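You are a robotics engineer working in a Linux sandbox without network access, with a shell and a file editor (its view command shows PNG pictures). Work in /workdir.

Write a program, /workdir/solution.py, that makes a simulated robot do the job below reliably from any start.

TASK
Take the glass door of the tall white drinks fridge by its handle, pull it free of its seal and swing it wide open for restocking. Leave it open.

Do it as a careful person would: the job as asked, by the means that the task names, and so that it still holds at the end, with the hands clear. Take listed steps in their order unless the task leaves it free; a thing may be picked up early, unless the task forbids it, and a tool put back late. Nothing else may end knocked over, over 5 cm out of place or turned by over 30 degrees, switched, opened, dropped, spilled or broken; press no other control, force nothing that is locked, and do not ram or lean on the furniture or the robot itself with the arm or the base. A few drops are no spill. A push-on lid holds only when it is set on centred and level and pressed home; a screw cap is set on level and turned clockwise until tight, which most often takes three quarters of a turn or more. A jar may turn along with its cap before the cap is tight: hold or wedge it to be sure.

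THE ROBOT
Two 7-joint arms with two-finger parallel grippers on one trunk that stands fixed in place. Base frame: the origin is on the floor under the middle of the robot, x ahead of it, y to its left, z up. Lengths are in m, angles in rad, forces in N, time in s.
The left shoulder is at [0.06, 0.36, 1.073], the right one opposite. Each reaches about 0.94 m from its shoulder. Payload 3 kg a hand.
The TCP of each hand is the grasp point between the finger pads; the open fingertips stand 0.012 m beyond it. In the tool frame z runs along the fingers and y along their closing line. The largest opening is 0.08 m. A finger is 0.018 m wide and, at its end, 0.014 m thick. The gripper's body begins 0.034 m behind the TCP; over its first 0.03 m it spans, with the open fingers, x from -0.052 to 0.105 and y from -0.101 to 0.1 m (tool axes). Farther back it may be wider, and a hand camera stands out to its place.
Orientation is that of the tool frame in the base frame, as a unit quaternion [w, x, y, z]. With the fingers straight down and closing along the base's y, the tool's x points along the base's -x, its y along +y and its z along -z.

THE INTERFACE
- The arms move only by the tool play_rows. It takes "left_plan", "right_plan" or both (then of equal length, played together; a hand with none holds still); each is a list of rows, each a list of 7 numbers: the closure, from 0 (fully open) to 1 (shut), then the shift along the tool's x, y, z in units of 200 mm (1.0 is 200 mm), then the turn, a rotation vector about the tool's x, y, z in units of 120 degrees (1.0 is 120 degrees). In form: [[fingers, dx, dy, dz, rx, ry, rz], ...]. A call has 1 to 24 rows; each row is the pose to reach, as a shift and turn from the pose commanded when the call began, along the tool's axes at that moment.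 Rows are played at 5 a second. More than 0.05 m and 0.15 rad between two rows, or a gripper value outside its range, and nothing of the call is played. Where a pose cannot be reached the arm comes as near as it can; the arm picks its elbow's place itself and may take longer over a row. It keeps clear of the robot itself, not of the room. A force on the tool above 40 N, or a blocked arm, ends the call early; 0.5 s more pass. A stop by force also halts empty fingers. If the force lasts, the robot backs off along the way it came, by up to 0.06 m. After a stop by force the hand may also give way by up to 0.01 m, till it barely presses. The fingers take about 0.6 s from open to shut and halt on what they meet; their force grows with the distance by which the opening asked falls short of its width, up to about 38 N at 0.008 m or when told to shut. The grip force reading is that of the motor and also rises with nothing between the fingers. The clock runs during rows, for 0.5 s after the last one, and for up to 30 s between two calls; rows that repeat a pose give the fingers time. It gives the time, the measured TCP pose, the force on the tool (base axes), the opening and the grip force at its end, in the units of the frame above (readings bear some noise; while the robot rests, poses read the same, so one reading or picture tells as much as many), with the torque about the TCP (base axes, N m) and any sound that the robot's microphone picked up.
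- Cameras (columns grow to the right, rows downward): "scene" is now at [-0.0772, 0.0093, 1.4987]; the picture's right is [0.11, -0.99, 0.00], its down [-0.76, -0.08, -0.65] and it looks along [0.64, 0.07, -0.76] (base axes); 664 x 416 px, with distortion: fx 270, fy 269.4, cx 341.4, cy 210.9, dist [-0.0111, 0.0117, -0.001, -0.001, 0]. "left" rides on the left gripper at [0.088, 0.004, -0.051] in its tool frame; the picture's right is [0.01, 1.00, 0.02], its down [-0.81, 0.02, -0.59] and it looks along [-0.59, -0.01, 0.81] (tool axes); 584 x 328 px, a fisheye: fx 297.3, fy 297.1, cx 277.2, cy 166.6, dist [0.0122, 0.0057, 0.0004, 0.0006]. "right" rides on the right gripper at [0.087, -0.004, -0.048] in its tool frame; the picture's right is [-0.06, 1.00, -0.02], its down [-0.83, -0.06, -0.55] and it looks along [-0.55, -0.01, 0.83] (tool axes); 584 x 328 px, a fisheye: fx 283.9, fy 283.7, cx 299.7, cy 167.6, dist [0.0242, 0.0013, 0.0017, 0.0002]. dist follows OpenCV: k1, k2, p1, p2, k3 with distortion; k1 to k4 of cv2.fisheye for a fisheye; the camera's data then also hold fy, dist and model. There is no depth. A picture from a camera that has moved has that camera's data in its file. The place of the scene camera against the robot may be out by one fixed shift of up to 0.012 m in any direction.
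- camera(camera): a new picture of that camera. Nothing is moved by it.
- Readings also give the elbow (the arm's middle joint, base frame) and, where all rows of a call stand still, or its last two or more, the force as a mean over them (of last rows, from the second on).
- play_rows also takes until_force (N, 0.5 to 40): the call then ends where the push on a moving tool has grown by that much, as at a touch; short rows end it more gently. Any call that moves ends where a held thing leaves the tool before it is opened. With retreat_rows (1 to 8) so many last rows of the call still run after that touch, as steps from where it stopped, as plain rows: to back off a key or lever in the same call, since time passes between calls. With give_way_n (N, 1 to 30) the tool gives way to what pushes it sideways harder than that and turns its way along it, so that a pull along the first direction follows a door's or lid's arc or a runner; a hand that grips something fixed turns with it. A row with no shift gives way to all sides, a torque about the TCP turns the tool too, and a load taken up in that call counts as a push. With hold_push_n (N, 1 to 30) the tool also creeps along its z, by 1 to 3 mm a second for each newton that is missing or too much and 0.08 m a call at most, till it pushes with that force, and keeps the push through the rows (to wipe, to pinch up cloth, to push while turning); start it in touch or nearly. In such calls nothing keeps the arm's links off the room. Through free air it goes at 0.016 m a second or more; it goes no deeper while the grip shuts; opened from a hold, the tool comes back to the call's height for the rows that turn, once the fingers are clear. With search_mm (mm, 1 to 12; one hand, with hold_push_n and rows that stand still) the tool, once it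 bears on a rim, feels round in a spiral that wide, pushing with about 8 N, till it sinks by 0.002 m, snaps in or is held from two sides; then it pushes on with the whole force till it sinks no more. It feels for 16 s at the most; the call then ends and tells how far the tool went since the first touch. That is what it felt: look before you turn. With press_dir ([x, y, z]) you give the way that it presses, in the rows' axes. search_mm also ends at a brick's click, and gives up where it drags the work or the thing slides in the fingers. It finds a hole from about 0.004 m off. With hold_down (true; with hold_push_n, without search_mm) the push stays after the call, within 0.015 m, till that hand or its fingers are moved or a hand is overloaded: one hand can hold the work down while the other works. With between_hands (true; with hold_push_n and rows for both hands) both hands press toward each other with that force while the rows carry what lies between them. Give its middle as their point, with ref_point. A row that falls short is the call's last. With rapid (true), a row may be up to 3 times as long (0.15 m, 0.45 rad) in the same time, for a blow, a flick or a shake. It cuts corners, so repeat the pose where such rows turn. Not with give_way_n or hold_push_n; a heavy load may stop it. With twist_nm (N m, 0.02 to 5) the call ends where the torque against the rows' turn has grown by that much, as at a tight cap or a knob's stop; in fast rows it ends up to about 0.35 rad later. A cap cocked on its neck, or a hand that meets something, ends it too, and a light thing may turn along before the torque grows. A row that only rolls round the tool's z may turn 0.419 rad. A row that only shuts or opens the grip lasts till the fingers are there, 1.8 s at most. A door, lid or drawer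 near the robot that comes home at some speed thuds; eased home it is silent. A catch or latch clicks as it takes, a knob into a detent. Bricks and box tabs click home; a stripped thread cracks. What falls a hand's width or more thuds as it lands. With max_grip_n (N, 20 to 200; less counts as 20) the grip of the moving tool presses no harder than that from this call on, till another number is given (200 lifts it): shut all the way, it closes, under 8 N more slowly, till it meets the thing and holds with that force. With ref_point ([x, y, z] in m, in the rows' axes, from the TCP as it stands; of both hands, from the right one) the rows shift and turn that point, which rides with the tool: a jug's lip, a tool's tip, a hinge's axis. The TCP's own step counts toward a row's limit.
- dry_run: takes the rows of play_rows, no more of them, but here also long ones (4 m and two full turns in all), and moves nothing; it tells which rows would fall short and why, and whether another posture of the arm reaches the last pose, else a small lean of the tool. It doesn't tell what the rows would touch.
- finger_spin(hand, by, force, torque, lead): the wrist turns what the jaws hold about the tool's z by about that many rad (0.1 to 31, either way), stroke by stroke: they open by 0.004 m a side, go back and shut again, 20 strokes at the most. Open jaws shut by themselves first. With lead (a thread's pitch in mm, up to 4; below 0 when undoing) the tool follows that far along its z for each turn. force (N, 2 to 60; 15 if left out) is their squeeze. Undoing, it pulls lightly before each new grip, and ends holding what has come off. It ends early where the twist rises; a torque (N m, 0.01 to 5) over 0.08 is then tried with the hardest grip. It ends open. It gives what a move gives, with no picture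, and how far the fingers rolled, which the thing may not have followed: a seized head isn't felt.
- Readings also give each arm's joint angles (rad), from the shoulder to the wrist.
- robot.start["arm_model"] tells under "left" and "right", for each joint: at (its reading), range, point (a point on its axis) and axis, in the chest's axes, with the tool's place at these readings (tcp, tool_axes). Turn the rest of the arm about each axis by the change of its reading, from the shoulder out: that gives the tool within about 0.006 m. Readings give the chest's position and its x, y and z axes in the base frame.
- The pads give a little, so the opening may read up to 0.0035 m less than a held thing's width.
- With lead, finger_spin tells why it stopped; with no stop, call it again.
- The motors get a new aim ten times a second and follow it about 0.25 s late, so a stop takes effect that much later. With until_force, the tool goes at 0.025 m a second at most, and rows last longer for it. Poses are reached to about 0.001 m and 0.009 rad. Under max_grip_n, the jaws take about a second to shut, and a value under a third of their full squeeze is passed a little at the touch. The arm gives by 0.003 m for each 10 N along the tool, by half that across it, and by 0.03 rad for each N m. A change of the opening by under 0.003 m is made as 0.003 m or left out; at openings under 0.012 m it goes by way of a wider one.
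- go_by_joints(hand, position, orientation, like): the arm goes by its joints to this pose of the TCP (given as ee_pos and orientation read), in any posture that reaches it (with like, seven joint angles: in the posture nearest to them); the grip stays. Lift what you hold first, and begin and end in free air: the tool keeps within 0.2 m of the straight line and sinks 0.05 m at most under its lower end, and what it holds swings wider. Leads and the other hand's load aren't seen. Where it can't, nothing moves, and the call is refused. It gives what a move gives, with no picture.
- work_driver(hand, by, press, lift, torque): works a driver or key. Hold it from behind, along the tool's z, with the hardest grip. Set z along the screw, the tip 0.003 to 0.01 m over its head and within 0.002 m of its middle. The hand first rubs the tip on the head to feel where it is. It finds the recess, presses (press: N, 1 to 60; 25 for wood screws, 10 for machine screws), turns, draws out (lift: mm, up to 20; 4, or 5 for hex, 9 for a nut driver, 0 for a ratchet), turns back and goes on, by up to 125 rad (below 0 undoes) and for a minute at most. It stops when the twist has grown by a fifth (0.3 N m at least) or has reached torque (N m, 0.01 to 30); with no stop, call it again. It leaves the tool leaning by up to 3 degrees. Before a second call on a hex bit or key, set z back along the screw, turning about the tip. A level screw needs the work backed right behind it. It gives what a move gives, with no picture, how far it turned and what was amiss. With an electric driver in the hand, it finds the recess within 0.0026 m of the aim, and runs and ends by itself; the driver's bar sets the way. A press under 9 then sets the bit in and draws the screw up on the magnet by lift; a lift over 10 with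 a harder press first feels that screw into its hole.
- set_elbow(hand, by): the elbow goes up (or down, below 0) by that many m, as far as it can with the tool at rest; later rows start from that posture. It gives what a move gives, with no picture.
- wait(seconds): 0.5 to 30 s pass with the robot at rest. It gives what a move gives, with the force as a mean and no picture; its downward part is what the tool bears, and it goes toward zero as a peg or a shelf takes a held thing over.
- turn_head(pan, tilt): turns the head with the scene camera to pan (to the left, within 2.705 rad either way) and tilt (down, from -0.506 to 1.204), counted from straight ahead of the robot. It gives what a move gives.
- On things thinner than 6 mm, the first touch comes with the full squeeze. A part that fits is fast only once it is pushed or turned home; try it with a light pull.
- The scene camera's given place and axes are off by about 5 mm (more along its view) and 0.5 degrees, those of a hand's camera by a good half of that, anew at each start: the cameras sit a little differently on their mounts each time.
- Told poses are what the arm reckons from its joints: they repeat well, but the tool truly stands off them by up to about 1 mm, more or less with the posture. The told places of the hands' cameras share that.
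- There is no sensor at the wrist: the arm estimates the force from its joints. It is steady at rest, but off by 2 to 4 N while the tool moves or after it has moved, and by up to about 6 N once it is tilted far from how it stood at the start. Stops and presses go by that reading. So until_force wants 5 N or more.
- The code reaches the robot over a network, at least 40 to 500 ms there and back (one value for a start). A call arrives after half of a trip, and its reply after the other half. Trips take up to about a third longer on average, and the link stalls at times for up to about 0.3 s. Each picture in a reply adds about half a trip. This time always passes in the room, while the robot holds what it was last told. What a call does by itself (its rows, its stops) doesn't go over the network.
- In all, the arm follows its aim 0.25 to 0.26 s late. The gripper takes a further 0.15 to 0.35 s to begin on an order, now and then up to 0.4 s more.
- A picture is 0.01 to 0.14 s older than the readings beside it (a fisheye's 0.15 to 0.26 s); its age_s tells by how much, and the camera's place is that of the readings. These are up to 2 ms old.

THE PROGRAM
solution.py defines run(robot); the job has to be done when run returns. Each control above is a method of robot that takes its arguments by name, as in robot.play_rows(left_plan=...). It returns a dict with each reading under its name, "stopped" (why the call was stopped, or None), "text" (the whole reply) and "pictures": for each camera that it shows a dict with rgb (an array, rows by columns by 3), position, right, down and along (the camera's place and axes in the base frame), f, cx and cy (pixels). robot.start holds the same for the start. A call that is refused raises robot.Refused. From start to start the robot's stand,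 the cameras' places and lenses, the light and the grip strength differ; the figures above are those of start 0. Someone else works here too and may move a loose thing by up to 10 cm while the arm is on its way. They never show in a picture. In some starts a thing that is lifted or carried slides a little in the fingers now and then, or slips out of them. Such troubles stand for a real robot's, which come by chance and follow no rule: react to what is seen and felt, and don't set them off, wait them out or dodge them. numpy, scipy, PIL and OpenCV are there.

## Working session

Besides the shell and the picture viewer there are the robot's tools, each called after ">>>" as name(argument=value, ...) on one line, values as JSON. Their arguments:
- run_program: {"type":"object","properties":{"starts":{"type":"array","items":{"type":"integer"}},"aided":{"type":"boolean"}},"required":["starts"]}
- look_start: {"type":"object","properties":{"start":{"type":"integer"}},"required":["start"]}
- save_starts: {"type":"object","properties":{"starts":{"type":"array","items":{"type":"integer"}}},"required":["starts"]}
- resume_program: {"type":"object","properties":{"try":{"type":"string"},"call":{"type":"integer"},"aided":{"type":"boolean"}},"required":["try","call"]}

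Start 0 reads:
time_s: 0.0
left_ee_pos: [0.5507, 0.4152, 1.1304]
left_orientation: [-0.001, 0.0, 1.0, 0.0]
left_wrist_force: [0.0, 0.0, 0.0]
left_ft_torque: [0.0, 0.0, 0.0]
left_opening: 0.0801
left_grasp_force: 0.1
left_joint angles: [-0.075, -0.201, -0.035, 2.14, -0.009, 1.203, -0.105]
left_elbow: [0.0781, 0.3639, 1.3991]
right_ee_pos: [0.4847, -0.0257, 1.1025]
right_orientation: [0.0, 0.0, 1.0, 0.001]
right_wrist_force: [0.0, 0.0, 0.0]
right_ft_torque: [0.0, 0.0, 0.0]
right_opening: 0.0801
right_grasp_force: 0.1
right_joint angles: [0.534, -0.045, 0.131, 2.04, 0.007, 1.145, 0.663]
right_elbow: [0.113, -0.316, 1.3918]
chest position: [-0.0, 0.0001, 1.073]
chest axes: [[1.0, 0.0, 0.0], [0.0, 1.0, 0.0], [0.0, 0.0, 1.0]]
head pan, tilt: [0.106, 0.867]
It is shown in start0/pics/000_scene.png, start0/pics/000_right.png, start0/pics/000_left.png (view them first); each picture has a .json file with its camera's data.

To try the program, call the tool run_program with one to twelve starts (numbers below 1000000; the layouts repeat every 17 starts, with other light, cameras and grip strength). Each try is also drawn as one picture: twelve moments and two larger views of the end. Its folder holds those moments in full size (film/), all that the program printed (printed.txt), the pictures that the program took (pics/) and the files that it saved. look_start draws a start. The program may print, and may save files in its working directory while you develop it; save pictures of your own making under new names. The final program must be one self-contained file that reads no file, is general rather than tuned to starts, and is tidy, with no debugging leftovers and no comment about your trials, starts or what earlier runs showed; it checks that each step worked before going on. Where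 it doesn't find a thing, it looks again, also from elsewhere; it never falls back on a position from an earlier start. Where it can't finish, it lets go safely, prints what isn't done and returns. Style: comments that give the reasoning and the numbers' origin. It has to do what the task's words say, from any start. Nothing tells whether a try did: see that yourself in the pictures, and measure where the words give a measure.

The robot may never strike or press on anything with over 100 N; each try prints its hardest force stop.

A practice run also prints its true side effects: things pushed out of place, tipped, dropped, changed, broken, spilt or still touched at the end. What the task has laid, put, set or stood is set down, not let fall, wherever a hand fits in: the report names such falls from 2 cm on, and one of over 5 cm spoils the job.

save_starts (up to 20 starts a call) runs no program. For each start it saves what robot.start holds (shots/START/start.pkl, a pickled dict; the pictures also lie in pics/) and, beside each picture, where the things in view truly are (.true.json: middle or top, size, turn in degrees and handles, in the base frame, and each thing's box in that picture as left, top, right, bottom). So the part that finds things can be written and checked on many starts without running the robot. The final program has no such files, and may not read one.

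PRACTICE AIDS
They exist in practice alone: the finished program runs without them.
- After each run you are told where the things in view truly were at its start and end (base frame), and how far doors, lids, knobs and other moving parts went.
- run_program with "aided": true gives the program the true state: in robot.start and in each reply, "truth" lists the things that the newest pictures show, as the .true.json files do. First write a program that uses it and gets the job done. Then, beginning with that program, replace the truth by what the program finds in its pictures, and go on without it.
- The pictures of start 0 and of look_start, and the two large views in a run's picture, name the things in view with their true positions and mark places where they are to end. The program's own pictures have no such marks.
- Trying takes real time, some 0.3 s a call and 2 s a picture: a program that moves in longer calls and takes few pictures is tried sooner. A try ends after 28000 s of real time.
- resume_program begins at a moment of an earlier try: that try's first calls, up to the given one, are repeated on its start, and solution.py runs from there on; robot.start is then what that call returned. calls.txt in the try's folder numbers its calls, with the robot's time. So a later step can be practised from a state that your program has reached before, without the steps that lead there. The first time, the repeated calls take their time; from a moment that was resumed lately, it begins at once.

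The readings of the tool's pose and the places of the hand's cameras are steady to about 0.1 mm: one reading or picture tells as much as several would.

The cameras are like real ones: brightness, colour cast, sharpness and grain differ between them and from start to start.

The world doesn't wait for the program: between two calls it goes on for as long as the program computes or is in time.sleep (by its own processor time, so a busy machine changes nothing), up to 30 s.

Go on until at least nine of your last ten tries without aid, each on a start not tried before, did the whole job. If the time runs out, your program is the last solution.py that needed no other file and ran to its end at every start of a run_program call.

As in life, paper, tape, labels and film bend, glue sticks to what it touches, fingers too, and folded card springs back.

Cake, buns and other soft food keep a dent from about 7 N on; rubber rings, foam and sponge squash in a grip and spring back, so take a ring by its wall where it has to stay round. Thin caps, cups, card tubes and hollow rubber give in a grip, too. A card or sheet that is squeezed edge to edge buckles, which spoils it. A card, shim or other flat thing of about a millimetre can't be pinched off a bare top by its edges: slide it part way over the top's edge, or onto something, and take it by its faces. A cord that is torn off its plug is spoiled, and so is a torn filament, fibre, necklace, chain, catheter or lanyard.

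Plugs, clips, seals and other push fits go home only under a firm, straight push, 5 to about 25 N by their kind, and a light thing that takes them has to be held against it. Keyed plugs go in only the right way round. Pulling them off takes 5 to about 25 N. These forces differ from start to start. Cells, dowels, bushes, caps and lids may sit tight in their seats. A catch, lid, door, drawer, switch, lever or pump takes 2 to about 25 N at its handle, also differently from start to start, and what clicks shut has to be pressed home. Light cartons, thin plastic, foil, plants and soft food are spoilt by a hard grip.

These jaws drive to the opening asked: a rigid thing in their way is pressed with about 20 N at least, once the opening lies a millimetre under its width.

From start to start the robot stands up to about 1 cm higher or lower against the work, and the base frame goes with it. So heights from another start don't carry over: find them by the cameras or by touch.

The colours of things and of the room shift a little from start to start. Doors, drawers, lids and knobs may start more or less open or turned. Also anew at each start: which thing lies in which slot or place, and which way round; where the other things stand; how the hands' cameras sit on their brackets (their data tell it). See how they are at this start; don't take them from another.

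```bash
cd /workdir; ls -laR . | head -50; cat start0/pics/*.json
```

```text
.:
total 16
drwxr-xr-x  4 agent agent 4096 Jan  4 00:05 .
drwxr-xr-x 22 root  root  4096 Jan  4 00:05 ..
drwxr-xr-x  2 agent agent 4096 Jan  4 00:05 pics
drwxr-xr-x  3 agent agent 4096 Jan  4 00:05 start0

./pics:
total 8
drwxr-xr-x 2 agent agent 4096 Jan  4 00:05 .
drwxr-xr-x 4 agent agent 4096 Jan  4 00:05 ..

./start0:
total 12
drwxr-xr-x 3 agent agent 4096 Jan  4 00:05 .
drwxr-xr-x 4 agent agent 4096 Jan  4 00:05 ..
drwxr-xr-x 2 agent agent 4096 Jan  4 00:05 pics

./start0/pics:
total 1092
drwxr-xr-x 2 agent agent   4096 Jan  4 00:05 .
drwxr-xr-x 3 agent agent   4096 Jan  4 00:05 ..
-rw-r--r-- 1 agent agent    275 Jan  1  1970 000_left.json
-rw-r--r-- 1 agent agent 330019 Jan  1  1970 000_left.png
-rw-r--r-- 1 agent agent    272 Jan  1  1970 000_right.json
-rw-r--r-- 1 agent agent 297042 Jan  1  1970 000_right.png
-rw-r--r-- 1 agent agent    276 Jan  1  1970 000_scene.json
-rw-r--r-- 1 agent agent 464731 Jan  1  1970 000_scene.png
{"position": [0.4631, 0.4192, 1.1811], "right": [-0.0102, 0.9998, -0.0174], "down": [0.8096, 0.0185, 0.5866], "along": [0.5868, -0.0081, -0.8096], "f": 297.3, "cx": 277.2, "cy": 166.6, "fy": 297.1, "dist": [0.0122, 0.0057, 0.0004, 0.0006], "model": "fisheye", "age_s": 0.242}{"position": [0.3979, -0.031, 1.1505], "right": [0.0541, 0.9983, 0.023], "down": [0.8309, -0.0578, 0.5535], "along": [0.5539, -0.0109, -0.8325], "f": 283.9, "cx": 299.7, "cy": 167.6, "fy": 283.7, "dist": [0.0242, 0.0013, 0.0017, 0.0002], "model": "fisheye", "age_s": 0.18}{"position": [-0.0772, 0.0093, 1.4987], "right": [0.106, -0.9944, 0.0], "down": [-0.7588, -0.0809, -0.6463], "along": [0.6426, 0.0685, -0.7631], "f": 270.0, "cx": 341.4, "cy": 210.9, "fy": 269.4, "dist": [-0.0111, 0.0117, -0.001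, -0.001, 0], "model": "radial", "age_s": 0.079}
```

View /workdir/start0/pics/000_scene.png

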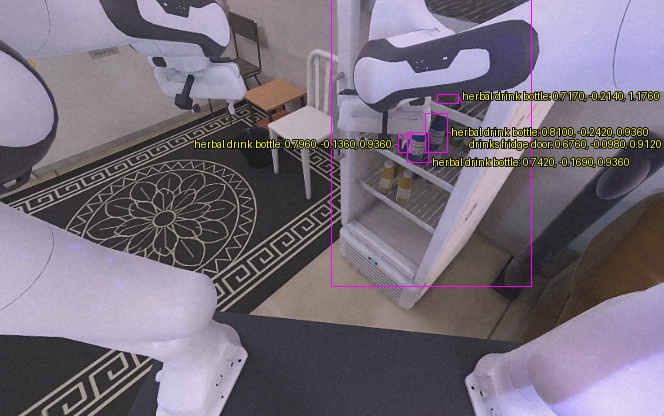

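View /workdir/start0/pics/000_right.png

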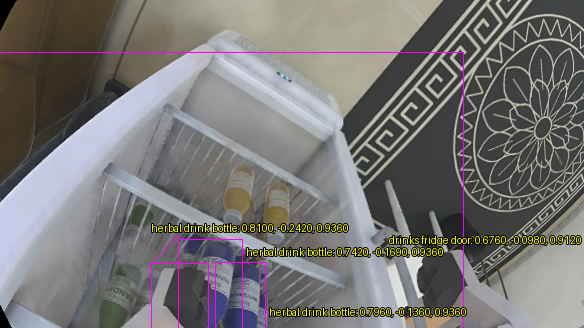

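View /workdir/start0/pics/000_left.png

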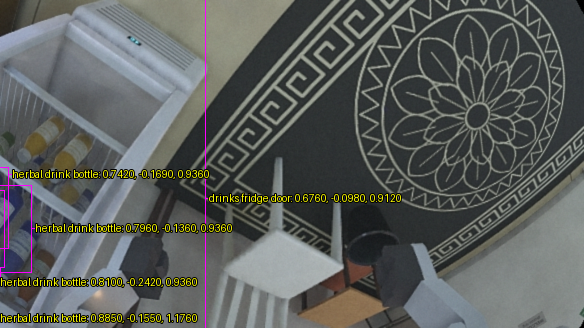

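>>> save_starts(starts=[0,1,2,3,4,5,6,7,8,9,10,11,12,13,14,15,16])

```text
shots/0: start.pkl, pics/000_scene.true.json, pics/000_right.true.json, pics/000_left.true.json
shots/1: start.pkl, pics/000_scene.true.json, pics/000_right.true.json, pics/000_left.true.json
shots/2: start.pkl, pics/000_scene.true.json, pics/000_right.true.json, pics/000_left.true.json
shots/3: start.pkl, pics/000_scene.true.json, pics/000_right.true.json, pics/000_left.true.json
shots/4: start.pkl, pics/000_scene.true.json, pics/000_right.true.json, pics/000_left.true.json
shots/5: start.pkl, pics/000_scene.true.json, pics/000_right.true.json, pics/000_left.true.json
shots/6: start.pkl, pics/000_scene.true.json, pics/000_right.true.json, pics/000_left.true.json
shots/7: start.pkl, pics/000_scene.true.json, pics/000_right.true.json, pics/000_left.true.json
shots/8: start.pkl, pics/000_scene.true.json, pics/000_right.true.json, pics/000_left.true.json
shots/9: start.pkl, pics/000_scene.true.json, pics/000_right.true.json, pics/000_left.true.json
shots/10: start.pkl, pics/000_scene.true.json, pics/000_right.true.json, pics/000_left.true.json
shots/11: start.pkl, pics/000_scene.true.json, pics/000_right.true.json, pics/000_left.true.json
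shots/12: start.pkl, pics/000_scene.true.json, pics/000_right.true.json, pics/000_left.true.json
shots/13: start.pkl, pics/000_scene.true.json, pics/000_right.true.json, pics/000_left.true.json
shots/14: start.pkl, pics/000_scene.true.json, pics/000_right.true.json, pics/000_left.true.json
shots/15: start.pkl, pics/000_scene.true.json, pics/000_right.true.json, pics/000_left.true.json
shots/16: start.pkl, pics/000_scene.true.json, pics/000_right.true.json, pics/000_left.true.json
```

>>> look_start(start=1)

```text
time_s: 0.0
left_ee_pos: [0.4227, 0.3207, 1.116]
left_orientation: [0.0, 0.0, 1.0, 0.0]
left_wrist_force: [0.0, 0.0, 0.0]
left_ft_torque: [0.0, 0.0, 0.0]
left_opening: 0.0801
left_grasp_force: 0.0
left_joint angles: [0.058, -0.606, 0.044, 2.532, 0.026, 1.215, 0.084]
left_elbow: [-0.0519, 0.3629, 1.3799]
right_ee_pos: [0.5699, -0.0591, 1.1603]
right_orientation: [0.001, 0.0, 1.0, -0.001]
right_wrist_force: [0.0, 0.0, 0.0]
right_ft_torque: [0.0, 0.0, 0.0]
right_opening: 0.0801
right_grasp_force: 0.1
right_joint angles: [0.466, 0.093, 0.072, 1.723, -0.009, 1.326, 0.539]
right_elbow: [0.157, -0.3048, 1.3799]
chest position: [-0.0, -0.0001, 1.0729]
chest axes: [[1.0, -0.0001, 0.0], [0.0001, 1.0, 0.0], [0.0, 0.0, 1.0]]
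head pan, tilt: [0.328, 0.845]
pictures: runs/002_start1/pics/000_scene.png, runs/002_start1/pics/000_right.png, runs/002_start1/pics/000_left.png
```

```bash
cd /workdir; cat shots/0/pics/000_scene.true.json; echo; python3 -c "
import pickle,pprint
d=pickle.load(open('shots/0/start.pkl','rb'))
for k,v in d.items():
    if k=='pictures':
        for c,p in v.items(): print(c,{a:(b if a!='rgb' else b.shape) for a,b in p.items()})
    else: print(k,':',v)
"
for i in $(seq 0 16); do python3 -c "
import json
d=json.load(open('shots/$i/pics/000_scene.true.json'))
d=d if isinstance(d,list) else d.get('things',d)
for t in d:
    if 'bottle' not in json.dumps(t): print($i,t)
"; done; nproc; python3 -c "import cv2,scipy;print(cv2.__version__,scipy.__version__)"; pip list 2>/dev/null
```

```text
{"time_s": 0.0, "things": [{"name": "drinks fridge door", "centre": [0.676, -0.098, 0.912], "handles": [[0.779, 0.125, 0.958]], "moves": "turns", "axis": [0.0, 0.0, 1.0], "pivot": [0.502, -0.288, -0.002], "now": 0.0, "shut_open": [0.0, 105.0], "box": [331, -1, 531, 286]}, {"name": "herbal drink bottle", "centre": [0.717, -0.214, 1.176], "size": [0.054, 0.054, 0.157], "yaw": -105.0, "tilt": 0, "foot_top_z": [1.098, 1.255], "box": [437, 94, 458, 103]}, {"name": "herbal drink bottle", "centre": [0.742, -0.169, 0.936], "size": [0.054, 0.054, 0.157], "yaw": -98.0, "tilt": 0, "foot_top_z": [0.858, 1.015], "box": [407, 132, 428, 162]}, {"name": "herbal drink bottle", "centre": [0.796, -0.136, 0.936], "size": [0.054, 0.054, 0.157], "yaw": -93.0, "tilt": 0, "foot_top_z": [0.858, 1.015], "box": [398, 134, 411, 152]}, {"name": "herbal drink bottle", "centre": [0.885, -0.155, 1.176], "size": [0.054, 0.054, 0.157], "yaw": 179.0, "tilt": 0, "foot_top_z": [1.098, 1.255]}, {"name": "herbal drink bottle",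 "centre": [0.81, -0.242, 0.936], "size": [0.054, 0.054, 0.157], "yaw": -117.0, "tilt": 0, "foot_top_z": [0.858, 1.015], "box": [425, 113, 447, 152]}]}
stopped : None
text : time_s: 0.0
left_ee_pos: [0.5507, 0.4152, 1.1304]
left_orientation: [-0.001, 0.0, 1.0, 0.0]
left_wrist_force: [0.0, 0.0, 0.0]
left_ft_torque: [0.0, 0.0, 0.0]
left_opening: 0.0801
left_grasp_force: 0.1
left_joint angles: [-0.075, -0.201, -0.035, 2.14, -0.009, 1.203, -0.105]
left_elbow: [0.0781, 0.3639, 1.3991]
right_ee_pos: [0.4847, -0.0257, 1.1025]
right_orientation: [0.0, 0.0, 1.0, 0.001]
right_wrist_force: [0.0, 0.0, 0.0]
right_ft_torque: [0.0, 0.0, 0.0]
right_opening: 0.0801
right_grasp_force: 0.1
right_joint angles: [0.534, -0.045, 0.131, 2.04, 0.007, 1.145, 0.663]
right_elbow: [0.113, -0.316, 1.3918]
chest position: [-0.0, 0.0001, 1.073]
chest axes: [[1.0, 0.0, 0.0], [0.0, 1.0, 0.0], [0.0, 0.0, 1.0]]
head pan, tilt: [0.106, 0.867]
time_s : 0.0
left_ee_pos : [0.5507, 0.4152, 1.1304]
left_orientation : [-0.001, 0.0, 1.0, 0.0]
left_wrist_force : [0.0, 0.0, 0.0]
left_ft_torque : [0.0, 0.0, 0.0]
left_opening : 0.0801
left_grasp_force : 0.1
left_joint angles : [-0.075, -0.201, -0.035, 2.14, -0.009, 1.203, -0.105]
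left_elbow : [0.0781, 0.3639, 1.3991]
right_ee_pos : [0.4847, -0.0257, 1.1025]
right_orientation : [0.0, 0.0, 1.0, 0.001]
right_wrist_force : [0.0, 0.0, 0.0]
right_ft_torque : [0.0, 0.0, 0.0]
right_opening : 0.0801
right_grasp_force : 0.1
right_joint angles : [0.534, -0.045, 0.131, 2.04, 0.007, 1.145, 0.663]
right_elbow : [0.113, -0.316, 1.3918]
chest position : [-0.0, 0.0001, 1.073]
chest axes : [[1.0, 0.0, 0.0], [0.0, 1.0, 0.0], [0.0, 0.0, 1.0]]
head pan, tilt : [0.106, 0.867]
scene {'position': array([-0.0772,  0.0093,  1.4987]), 'right': array([ 0.106 , -0.9944,  0.    ]), 'down': array([-0.7588, -0.0809, -0.6463]), 'along': array([ 0.6426,  0.0685, -0.7631]), 'f': 270.0, 'cx': 341.4, 'cy': 210.9, 'fy': 269.4, 'dist': array([-0.0111,  0.0117, -0.001 , -0.001 ,  0.    ]), 'model': 'radial', 'age_s': 0.079, 'rgb': (416, 664, 3)}
right {'position': array([ 0.3979, -0.031 ,  1.1505]), 'right': array([0.0541, 0.9983, 0.023 ]), 'down': array([ 0.8309, -0.0578,  0.5535]), 'along': array([ 0.5539, -0.0109, -0.8325]), 'f': 283.9, 'cx': 299.7, 'cy': 167.6, 'fy': 283.7, 'dist': array([0.0242, 0.0013, 0.0017, 0.0002]), 'model': 'fisheye', 'age_s': 0.18, 'rgb': (328, 584, 3)}
left {'position': array([0.4631, 0.4192, 1.1811]), 'right': array([-0.0102,  0.9998, -0.0174]), 'down': array([0.8096, 0.0185, 0.5866]), 'along': array([ 0.5868, -0.0081, -0.8096]), 'f': 297.3, 'cx': 277.2, 'cy': 166.6, 'fy': 297.1, 'dist': array([0.0122, 0.0057, 0.0004, 0.0006]), 'model': 'fisheye', 'age_s': 0.242, 'rgb': (328, 584, 3)}
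arm_model : {'left': {'at': [-0.07418, -0.20019, -0.03473, 2.13995, -0.0082, 1.20271, -0.10472], 'range': [[-2.86234, 2.86234], [-1.72788, 1.72788], [-2.86234, 2.86234], [0.10472, 3.03687], [-2.86234, 2.86234], [-0.57596, 3.12414], [-3.64774, 2.07694]], 'point': [[0.06, 0.36, 0.0], [0.06, 0.36, 0.0], [-0.0026, 0.3553, 0.3097], [0.0777, 0.3642, 0.3261], [0.4634, 0.4057, 0.2645], [0.4634, 0.4057, 0.2645], [0.5508, 0.415, 0.1574]], 'axis': [[0.0, 0.0, -1.0], [-0.0742, 0.9972, 0.0], [0.1982, 0.0147, -0.98], [-0.1081, 0.9941, -0.0069], [-0.9275, -0.0983, 0.3607], [-0.1052, 0.9945, 0.0007], [0.001, -0.0006, 1.0]], 'slides': [False, False, False, False, False, False, False], 'tcp': [0.5507, 0.4151, 0.0574], 'tool_axes': [[-1.0, -0.0006, 0.001], [-0.0006, 1.0, 0.0006], [-0.001, 0.0006, -1.0]]}, 'right': {'at': [0.53425, -0.04485, 0.13055, 2.04029, 0.00733, 1.14546, 0.66253], 'range': [[-2.86234, 2.86234], [-1.72788, 1.72788], [-2.86234, 2.86234], [0.10472, 3.03687], [-2.86234, 2.86234], [-0.57596, 3.12414], [-3.64774, 2.07694]], 'point': [[0.06, -0.36, 0.0], [0.06, -0.36, 0.0], [0.0478, -0.3672, 0.3157], [0.1126, -0.3164, 0.3194], [0.4151, -0.0799, 0.2362], [0.4151, -0.0799, 0.2362], [0.4845, -0.0258, 0.1293]], 'axis': [[0.0, 0.0, 1.0], [-0.5093, 0.8606, 0.0], [-0.0386, -0.0229, 0.999], [-0.6169, 0.787, -0.0058], [0.7185, 0.5602, -0.4122], [-0.6145, 0.7889, 0.0009], [-0.0001, 0.001, -1.0]], 'slides': [False, False, False, False, False, False, False], 'tcp': [0.4845, -0.0257, 0.0293], 'tool_axes': [[-1.0, 0.0007, 0.0001], [0.0007, 1.0, 0.001], [-0.0001, 0.001, -1.0]]}}
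0 {'name': 'drinks fridge door', 'centre': [0.676, -0.098, 0.912], 'handles': [[0.779, 0.125, 0.958]], 'moves': 'turns', 'axis': [0.0, 0.0, 1.0], 'pivot': [0.502, -0.288, -0.002], 'now': 0.0, 'shut_open': [0.0, 105.0], 'box': [331, -1, 531, 286]}
1 {'name': 'drinks fridge door', 'centre': [0.732, -0.105, 0.921], 'handles': [[0.832, 0.119, 0.967]], 'moves': 'turns', 'axis': [0.0, 0.0, 1.0], 'pivot': [0.56, -0.297, 0.007], 'now': 0.0, 'shut_open': [0.0, 105.0], 'box': [387, -3, 672, 325]}
2 {'name': 'drinks fridge door', 'centre': [0.626, -0.248, 0.909], 'handles': [[0.763, -0.045, 0.955]], 'moves': 'turns', 'axis': [0.0, 0.0, 1.0], 'pivot': [0.423, -0.407, -0.005], 'now': 0.0, 'shut_open': [0.0, 105.0], 'box': [287, -3, 497, 245]}
3 {'name': 'drinks fridge door', 'centre': [0.672, -0.151, 0.909], 'handles': [[0.786, 0.066, 0.955]], 'moves': 'turns', 'axis': [0.0, 0.0, 1.0], 'pivot': [0.487, -0.331, -0.005], 'now': 0.0, 'shut_open': [0.0, 105.0], 'box': [431, -18, 696, 399]}
4 {'name': 'drinks fridge door', 'centre': [0.692, -0.201, 0.906], 'handles': [[0.825, 0.005, 0.952]], 'moves': 'turns', 'axis': [0.0, 0.0, 1.0], 'pivot': [0.493, -0.365, -0.008], 'now': 0.0, 'shut_open': [0.0, 105.0], 'box': [371, -16, 656, 342]}
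5 {'name': 'drinks fridge door', 'centre': [0.643, -0.217, 0.924], 'handles': [[0.77, -0.006, 0.97]], 'moves': 'turns', 'axis': [0.0, 0.0, 1.0], 'pivot': [0.448, -0.385, 0.01], 'now': 0.0, 'shut_open': [0.0, 105.0], 'box': [423, -14, 684, 307]}
6 {'name': 'drinks fridge door', 'centre': [0.663, -0.157, 0.923], 'handles': [[0.781, 0.059, 0.968]], 'moves': 'turns', 'axis': [0.0, 0.0, 1.0], 'pivot': [0.476, -0.334, 0.008], 'now': 0.0, 'shut_open': [0.0, 105.0], 'box': [379, -10, 681, 312]}
7 {'name': 'drinks fridge door', 'centre': [0.731, -0.13, 0.92], 'handles': [[0.839, 0.091, 0.965]], 'moves': 'turns', 'axis': [0.0, 0.0, 1.0], 'pivot': [0.552, -0.315, 0.006], 'now': 0.0, 'shut_open': [0.0, 105.0], 'box': [372, -14, 653, 300]}
8 {'name': 'drinks fridge door', 'centre': [0.609, -0.255, 0.917], 'handles': [[0.751, -0.054, 0.963]], 'moves': 'turns', 'axis': [0.0, 0.0, 1.0], 'pivot': [0.402, -0.409, 0.003], 'now': 0.0, 'shut_open': [0.0, 105.0], 'box': [219, 0, 431, 229]}
9 {'name': 'drinks fridge door', 'centre': [0.65, -0.201, 0.912], 'handles': [[0.774, 0.011, 0.958]], 'moves': 'turns', 'axis': [0.0, 0.0, 1.0], 'pivot': [0.457, -0.372, -0.002], 'now': 0.0, 'shut_open': [0.0, 105.0], 'box': [256, -21, 519, 271]}
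10 {'name': 'drinks fridge door', 'centre': [0.691, -0.284, 0.907], 'handles': [[0.838, -0.088, 0.953]], 'moves': 'turns', 'axis': [0.0, 0.0, 1.0], 'pivot': [0.48, -0.432, -0.007], 'now': 0.0, 'shut_open': [0.0, 105.0], 'box': [404, -7, 676, 310]}
11 {'name': 'drinks fridge door', 'centre': [0.603, -0.261, 0.914], 'handles': [[0.744, -0.059, 0.96]], 'moves': 'turns', 'axis': [0.0, 0.0, 1.0], 'pivot': [0.398, -0.416, 0.0], 'now': 0.0, 'shut_open': [0.0, 105.0], 'box': [357, -5, 651, 307]}
12 {'name': 'drinks fridge door', 'centre': [0.672, -0.12, 0.911], 'handles': [[0.772, 0.105, 0.957]], 'moves': 'turns', 'axis': [0.0, 0.0, 1.0], 'pivot': [0.5, -0.311, -0.003], 'now': 0.0, 'shut_open': [0.0, 105.0], 'box': [397, -10, 706, 342]}
13 {'name': 'drinks fridge door', 'centre': [0.7, -0.198, 0.921], 'handles': [[0.833, 0.008, 0.966]], 'moves': 'turns', 'axis': [0.0, 0.0, 1.0], 'pivot': [0.501, -0.361, 0.006], 'now': 0.0, 'shut_open': [0.0, 105.0], 'box': [274, -7, 458, 287]}
14 {'name': 'drinks fridge door', 'centre': [0.621, -0.25, 0.906], 'handles': [[0.76, -0.048, 0.952]], 'moves': 'turns', 'axis': [0.0, 0.0, 1.0], 'pivot': [0.417, -0.408, -0.008], 'now': 0.0, 'shut_open': [0.0, 105.0], 'box': [385, -16, 675, 319]}
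15 {'name': 'drinks fridge door', 'centre': [0.719, -0.243, 0.916], 'handles': [[0.859, -0.042, 0.962]], 'moves': 'turns', 'axis': [0.0, 0.0, 1.0], 'pivot': [0.514, -0.399, 0.002], 'now': 0.0, 'shut_open': [0.0, 105.0], 'box': [354, -3, 608, 279]}
16 {'name': 'drinks fridge door', 'centre': [0.623, -0.228, 0.909], 'handles': [[0.754, -0.021, 0.955]], 'moves': 'turns', 'axis': [0.0, 0.0, 1.0], 'pivot': [0.425, -0.393, -0.005], 'now': 0.0, 'shut_open': [0.0, 105.0], 'box': [427, -5, 694, 386]}
2
4.12.0 1.16.1
```

View /workdir/runs/002_start1/pics/000_scene.png

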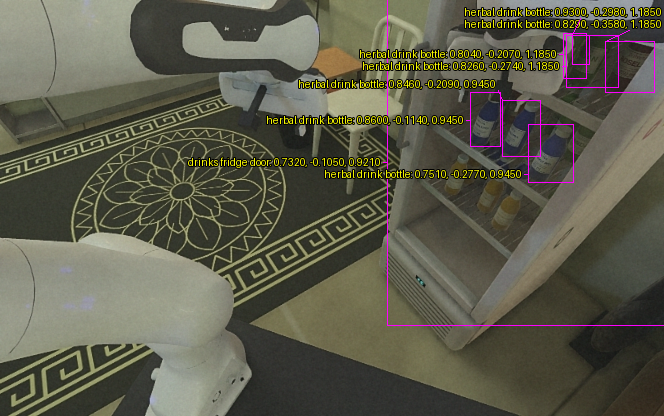

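```bash
cd /workdir; mkdir -p dev; cat > dev/mont.py <<'E'
import sys,cv2,numpy as np
def mont(files,out,cols=3,scale=1.0):
    ims=[cv2.imread(f) if isinstance(f,str) else f for f in files]
    ims=[cv2.resize(i,None,fx=scale,fy=scale,interpolation=cv2.INTER_AREA if scale<1 else cv2.INTER_CUBIC) for i in ims]
    h=max(i.shape[0] for i in ims);w=max(i.shape[1] for i in ims)
    rows=(len(ims)+cols-1)//cols
    M=np.zeros((rows*h,cols*w,3),np.uint8)
    for k,i in enumerate(ims):
        r,c=divmod(k,cols);M[r*h:r*h+i.shape[0],c*w:c*w+i.shape[1]]=i
    cv2.imwrite(out,M)
if __name__=='__main__':
    mont(sys.argv[4:],sys.argv[1],int(sys.argv[2]),float(sys.argv[3]))
E
python3 dev/mont.py pics/all.png 3 0.8 $(for i in 2 3 4 5 8 10 11 13 16; do echo shots/$i/pics/000_scene.png; done)
python3 -c "
import pickle,json,numpy as np
for i in range(17):
    d=pickle.load(open(f'shots/{i}/start.pkl','rb'))
    t=json.load(open(f'shots/{i}/pics/000_scene.true.json'))['things'][0]
    h=np.array(t['handles'][0]);p=np.array(t['pivot']);c=np.array(t['centre'])
    print(i,d['left_ee_pos'],d['right_ee_pos'],d['head pan, tilt'],np.round([np.hypot(*(h-p)[:2]),np.degrees(np.arctan2(*(h-p)[1::-1])),np.hypot(*(c-p)[:2]),np.degrees(np.arctan2(*(c-p)[1::-1]))],3))
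"
cat > solution.py <<'E'
def run(robot):
    for pan,tilt in [(-0.2,0.3),(-0.2,-0.2),(-0.9,0.5),(-1.6,0.6),(-2.5,0.6),(0.8,0.5),(1.6,0.6),(2.5,0.6),(0,1.2)]:
        r=robot.turn_head(pan=pan,tilt=tilt)
        print(r['text'], r['pictures'].keys())
E
```

```text
0 [0.5507, 0.4152, 1.1304] [0.4847, -0.0257, 1.1025] [0.106, 0.867] [ 0.497 56.15   0.258 47.517]
1 [0.4227, 0.3207, 1.116] [0.5699, -0.0591, 1.1603] [0.328, 0.845] [ 0.497 56.821  0.258 48.145]
2 [0.5123, 0.2741, 1.141] [0.4463, -0.1896, 1.0944] [-0.197, 0.979] [ 0.497 46.795  0.258 38.07 ]
3 [0.5257, 0.4089, 1.1511] [0.5234, -0.1431, 1.1548] [0.414, 0.764] [ 0.497 53.015  0.258 44.215]
4 [0.5508, 0.3571, 1.1399] [0.5935, -0.1272, 1.1613] [0.195, 0.744] [ 0.497 48.098  0.258 39.493]
5 [0.6059, 0.3043, 1.1471] [0.4524, -0.1736, 1.1484] [0.435, 0.956] [ 0.497 49.649  0.257 40.746]
6 [0.5113, 0.314, 1.0993] [0.5032, -0.1531, 1.154] [0.316, 0.867] [ 0.497 52.186  0.257 43.426]
7 [0.4458, 0.2736, 1.1288] [0.4749, -0.0996, 1.1882] [0.281, 0.867] [ 0.497 54.744  0.257 45.944]
8 [0.4866, 0.2642, 1.2028] [0.4676, -0.1304, 1.1144] [-0.374, 1.03] [ 0.498 45.488  0.258 36.648]
9 [0.5175, 0.2418, 1.1463] [0.5322, -0.1117, 1.0888] [-0.127, 0.918] [ 0.497 50.386  0.258 41.541]
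10 [0.6145, 0.2416, 1.1915] [0.4585, -0.1597, 1.1323] [0.175, 0.908] [ 0.496 43.858  0.258 35.047]
11 [0.5951, 0.2135, 1.1664] [0.4676, -0.2222, 1.1819] [0.08, 0.883] [ 0.497 45.896  0.257 37.093]
12 [0.5283, 0.3599, 1.1652] [0.4797, -0.0724, 1.1772] [0.295, 0.852] [ 0.497 56.821  0.257 47.996]
13 [0.5167, 0.2616, 1.1503] [0.5605, -0.1637, 1.1403] [-0.127, 0.817] [ 0.496 48.021  0.257 39.321]
14 [0.585, 0.2862, 1.1664] [0.4633, -0.1445, 1.086] [0.244, 0.894] [ 0.497 46.385  0.258 37.758]
15 [0.5112, 0.2931, 1.1698] [0.5935, -0.2133, 1.1979] [0.115, 0.906] [ 0.496 45.979  0.258 37.27 ]
16 [0.5385, 0.2529, 1.182] [0.5502, -0.1448, 1.1178] [0.36, 0.838] [ 0.497 48.51   0.258 39.806]
```

>>> run_program(starts=[0], aided=true)

```text
start 0: the program ran to its end; ended at 17 s after 9 calls; force stops 0; side effects: none; picture: runs/003_start0/film.png
truly, at the start (base frame, m): drinks fridge door middle [0.676, -0.098, 0.912], turned to 0.0 degrees (shut 0.0, open 105.0); herbal drink bottle middle [0.717, -0.214, 1.176], turned -105.0 degrees; herbal drink bottle middle [0.742, -0.169, 0.936], turned -98.0 degrees; herbal drink bottle middle [0.796, -0.136, 0.936], turned -93.0 degrees; herbal drink bottle middle [0.885, -0.155, 1.176], turned 179.0 degrees; herbal drink bottle middle [0.81, -0.242, 0.936], turned -117.0 degrees
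truly, at the end (base frame, m): drinks fridge door middle [0.676, -0.098, 0.912], turned to 0.0 degrees (shut 0.0, open 105.0); herbal drink bottle middle [0.742, -0.169, 0.936], turned -98.0 degrees; herbal drink bottle middle [0.796, -0.136, 0.936], turned -93.0 degrees; herbal drink bottle middle [0.885, -0.155, 1.176], turned 179.0 degrees; herbal drink bottle middle [0.81, -0.242, 0.936], turned -117.0 degrees
truly, parts that move: drinks fridge door turns from 0 (shut) to 105 (open) degrees: 0 at the start, 0 to 0 on the way, 0 at the end
1, 2.04, 0.007, 1.145, 0.663]
right_elbow: [0.113, -0.316, 1.3918]
chest position: [-0.0, 0.0001, 1.073]
chest axes: [[1.0, 0.0, 0.0], [0.0, 1.0, 0.0], [0.0, 0.0, 1.0]]
head pan, tilt: [0.798, 0.501] dict_keys([])
time_s: 12.4
left_ee_pos: [0.5507, 0.4152, 1.1304]
left_orientation: [-0.001, 0.0, 1.0, 0.0]
left_wrist_force: [0.0, 0.1, 0.0]
left_ft_torque: [0.0, 0.0, 0.0]
left_opening: 0.0801
left_grasp_force: 0.0
left_joint angles: [-0.075, -0.201, -0.035, 2.14, -0.009, 1.203, -0.105]
left_elbow: [0.0781, 0.3639, 1.3991]
right_ee_pos: [0.4847, -0.0257, 1.1025]
right_orientation: [0.0, 0.0, 1.0, 0.001]
right_wrist_force: [0.1, 0.0, -0.1]
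right_ft_torque: [0.0, 0.02, 0.01]
right_opening: 0.0801
right_grasp_force: 0.0
right_joint angles: [0.534, -0.045, 0.131, 2.04, 0.007, 1.145, 0.663]
right_elbow: [0.113, -0.316, 1.3918]
chest position: [-0.0, 0.0001, 1.073]
chest axes: [[1.0, 0.0, 0.0], [0.0, 1.0, 0.0], [0.0, 0.0, 1.0]]
head pan, tilt: [1.6, 0.6] dict_keys([])
time_s: 14.1
left_ee_pos: [0.5507, 0.4152, 1.1304]
left_orientation: [-0.001, 0.0, 1.0, 0.0]
left_wrist_force: [0.0, 0.1, 0.0]
left_ft_torque: [-0.02, 0.0, 0.01]
left_opening: 0.0801
left_grasp_force: 0.1
left_joint angles: [-0.075, -0.201, -0.035, 2.14, -0.009, 1.203, -0.105]
left_elbow: [0.0781, 0.3639, 1.3991]
right_ee_pos: [0.4847, -0.0257, 1.1025]
right_orientation: [0.0, 0.0, 1.0, 0.001]
right_wrist_force: [0.1, 0.0, -0.1]
right_ft_torque: [0.0, 0.0, 0.0]
right_opening: 0.0801
right_grasp_force: 0.0
right_joint angles: [0.534, -0.045, 0.131, 2.04, 0.007, 1.145, 0.663]
right_elbow: [0.113, -0.316, 1.3918]
chest position: [-0.0, 0.0001, 1.073]
chest axes: [[1.0, 0.0, 0.0], [0.0, 1.0, 0.0], [0.0, 0.0, 1.0]]
head pan, tilt: [2.498, 0.6] dict_keys([])
time_s: 16.8
left_ee_pos: [0.5507, 0.4152, 1.1304]
left_orientation: [-0.001, 0.0, 1.0, 0.0]
left_wrist_force: [0.0, 0.1, 0.0]
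left_ft_torque: [-0.01, 0.0, 0.0]
left_opening: 0.0801
left_grasp_force: 0.2
left_joint angles: [-0.075, -0.201, -0.035, 2.14, -0.009, 1.203, -0.105]
left_elbow: [0.0781, 0.3639, 1.3991]
right_ee_pos: [0.4847, -0.0257, 1.1025]
right_orientation: [0.0, 0.0, 1.0, 0.001]
right_wrist_force: [0.1, 0.0, -0.1]
right_ft_torque: [0.01, 0.0, 0.0]
right_opening: 0.0801
right_grasp_force: 0.0
right_joint angles: [0.534, -0.045, 0.131, 2.04, 0.007, 1.145, 0.663]
right_elbow: [0.113, -0.316, 1.3918]
chest position: [-0.0, 0.0001, 1.073]
chest axes: [[1.0, 0.0, 0.0], [0.0, 1.0, 0.0], [0.0, 0.0, 1.0]]
head pan, tilt: [0.0, 1.199] dict_keys([])
```

View /workdir/pics/all.png

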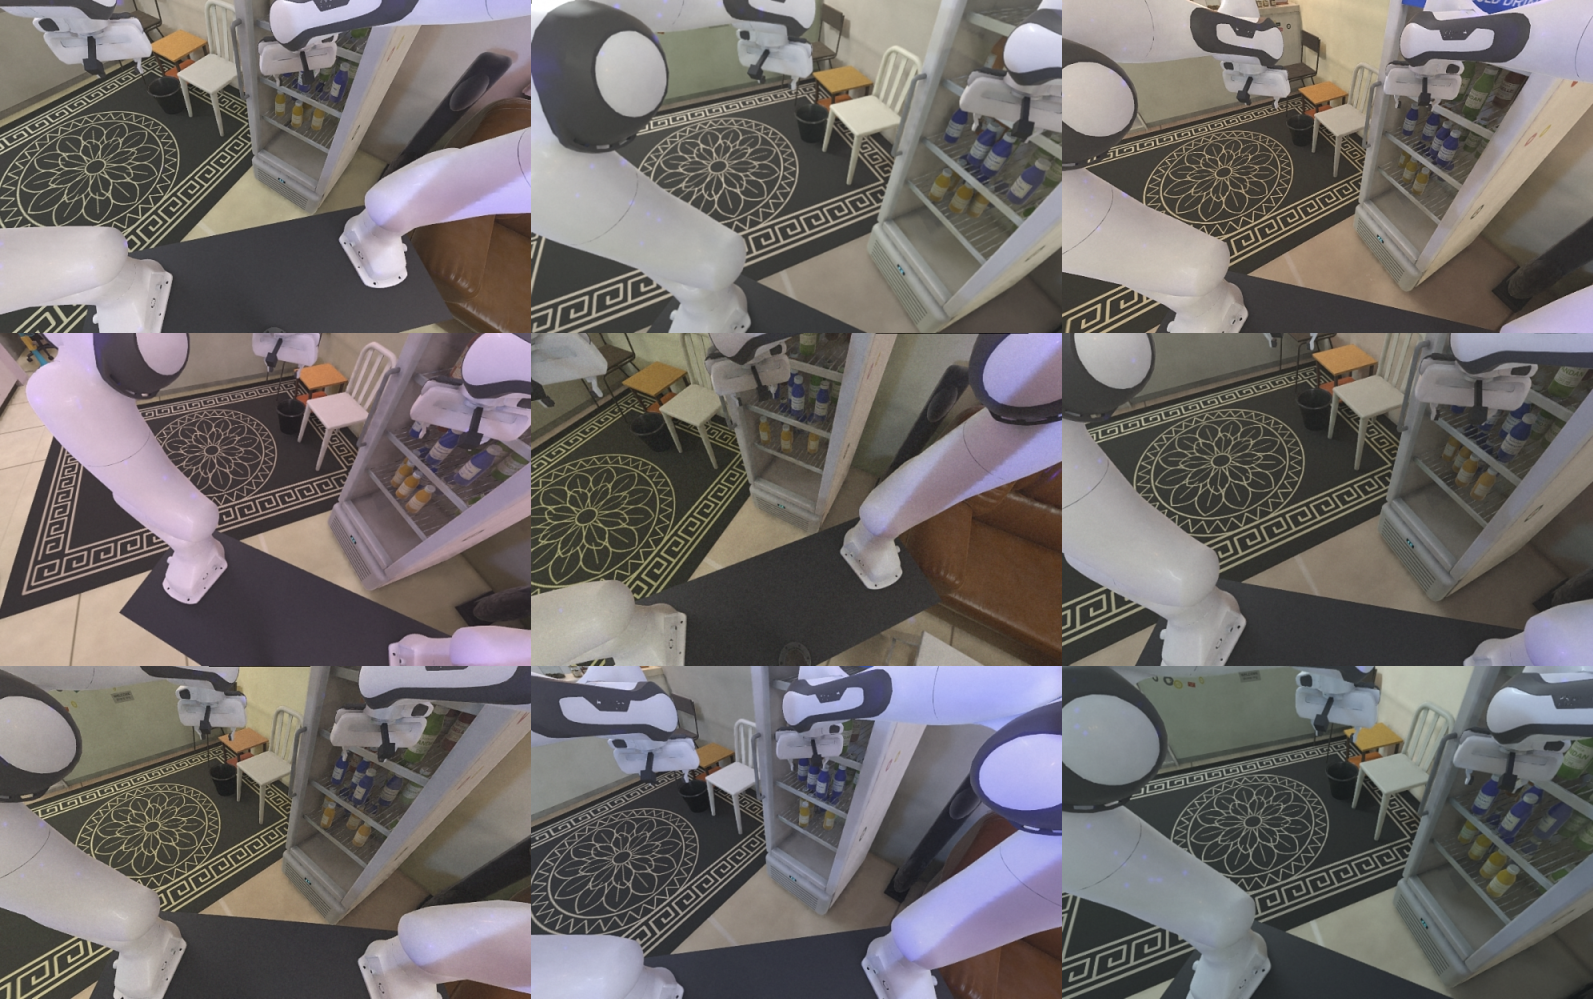

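```bash
cd /workdir; ls runs/003_start0 runs/003_start0/film; cat > solution.py <<'E'
def run(robot):
    for pan,tilt in [(-0.2,0.3),(-0.2,-0.2),(-0.9,0.5),(-1.6,0.6),(-2.5,0.6),(0.8,0.5),(1.6,0.6),(2.5,0.6),(0,1.2)]:
        r=robot.turn_head(pan=pan,tilt=tilt)
        r=robot.camera(camera='scene')
    print(r['text'], r.keys())
E
```

```text
runs/003_start0:
calls.txt
film
film.png
pics
printed.txt
solution.py

runs/003_start0/film:
00_0s.png
01_0s.png
02_6s.png
03_6s.png
04_6s.png
05_6s.png
06_12s.png
07_12s.png
08_12s.png
09_12s.png
10_17s.png
11_17s.png
```

>>> run_program(starts=[0], aided=true)

```text
start 0: the program ran to its end; ended at 18 s after 18 calls; force stops 0; side effects: none; picture: runs/004_start0/film.png
truly, at the start (base frame, m): drinks fridge door middle [0.676, -0.098, 0.912], turned to 0.0 degrees (shut 0.0, open 105.0); herbal drink bottle middle [0.717, -0.214, 1.176], turned -105.0 degrees; herbal drink bottle middle [0.742, -0.169, 0.936], turned -98.0 degrees; herbal drink bottle middle [0.796, -0.136, 0.936], turned -93.0 degrees; herbal drink bottle middle [0.885, -0.155, 1.176], turned 179.0 degrees; herbal drink bottle middle [0.81, -0.242, 0.936], turned -117.0 degrees
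truly, at the end (base frame, m): drinks fridge door middle [0.676, -0.098, 0.912], turned to 0.0 degrees (shut 0.0, open 105.0); herbal drink bottle middle [0.742, -0.169, 0.936], turned -98.0 degrees; herbal drink bottle middle [0.796, -0.136, 0.936], turned -93.0 degrees; herbal drink bottle middle [0.885, -0.155, 1.176], turned 179.0 degrees; herbal drink bottle middle [0.81, -0.242, 0.936], turned -117.0 degrees
truly, parts that move: drinks fridge door turns from 0 (shut) to 105 (open) degrees: 0 at the start, 0 to 0 on the way, 0 at the end
taken dict_keys(['stopped', 'text', 'taken', 'truth', 'pictures'])
```

View /workdir/runs/003_start0/film.png

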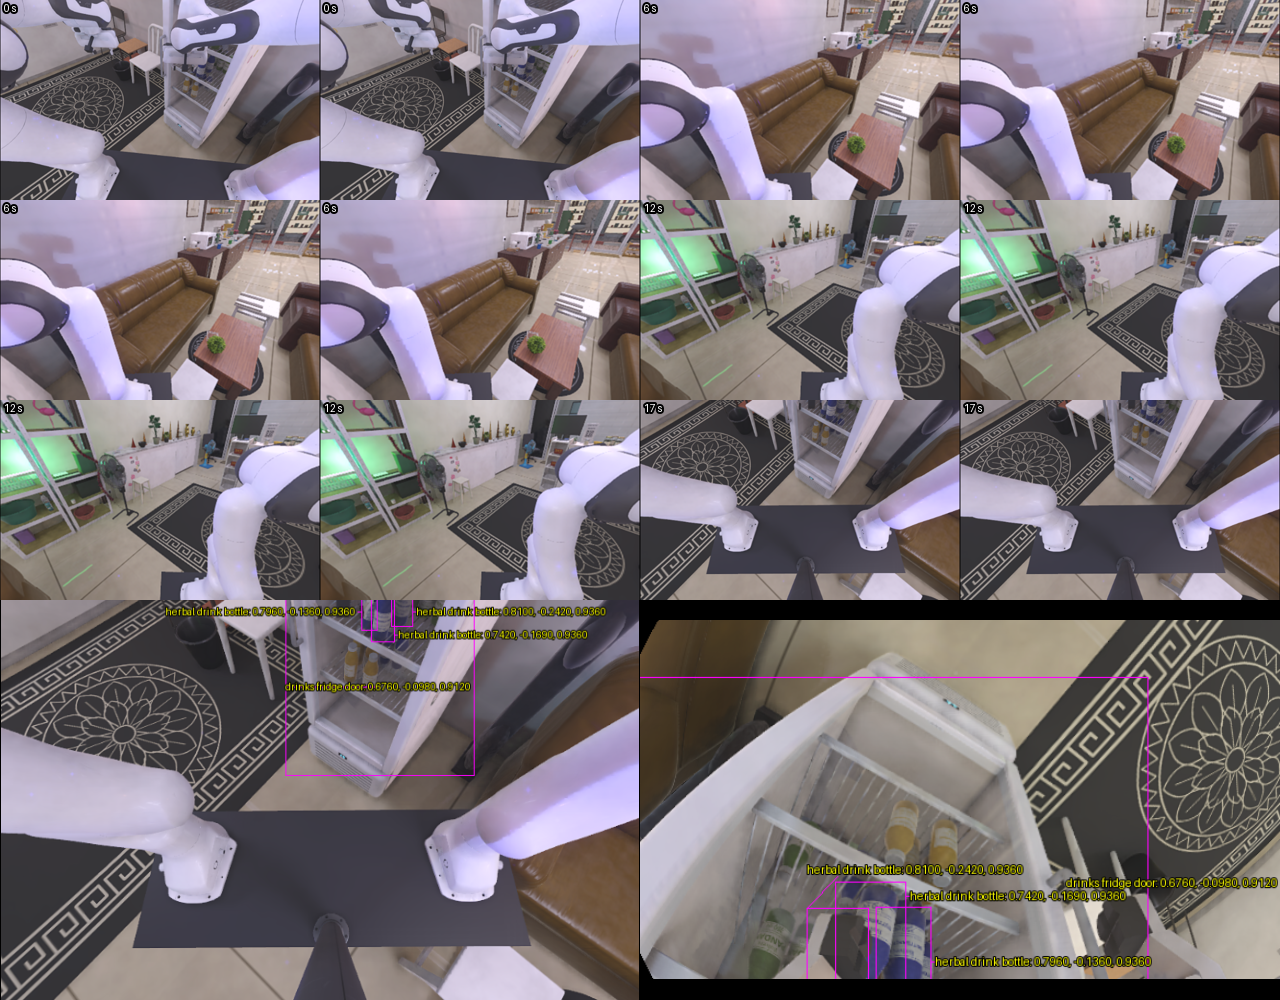

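```bash
cd /workdir; ls runs/004_start0/pics; python3 dev/mont.py pics/a.png 2 1.2 $(ls runs/004_start0/pics/*scene.png | sed -n '2p;3p;4p;10p')
```

```text
000_left.json
000_left.png
000_right.json
000_right.png
000_scene.json
000_scene.png
002_scene.json
002_scene.png
004_scene.json
004_scene.png
006_scene.json
006_scene.png
008_scene.json
008_scene.png
010_scene.json
010_scene.png
012_scene.json
012_scene.png
014_scene.json
014_scene.png
016_scene.json
016_scene.png
018_scene.json
018_scene.png
```

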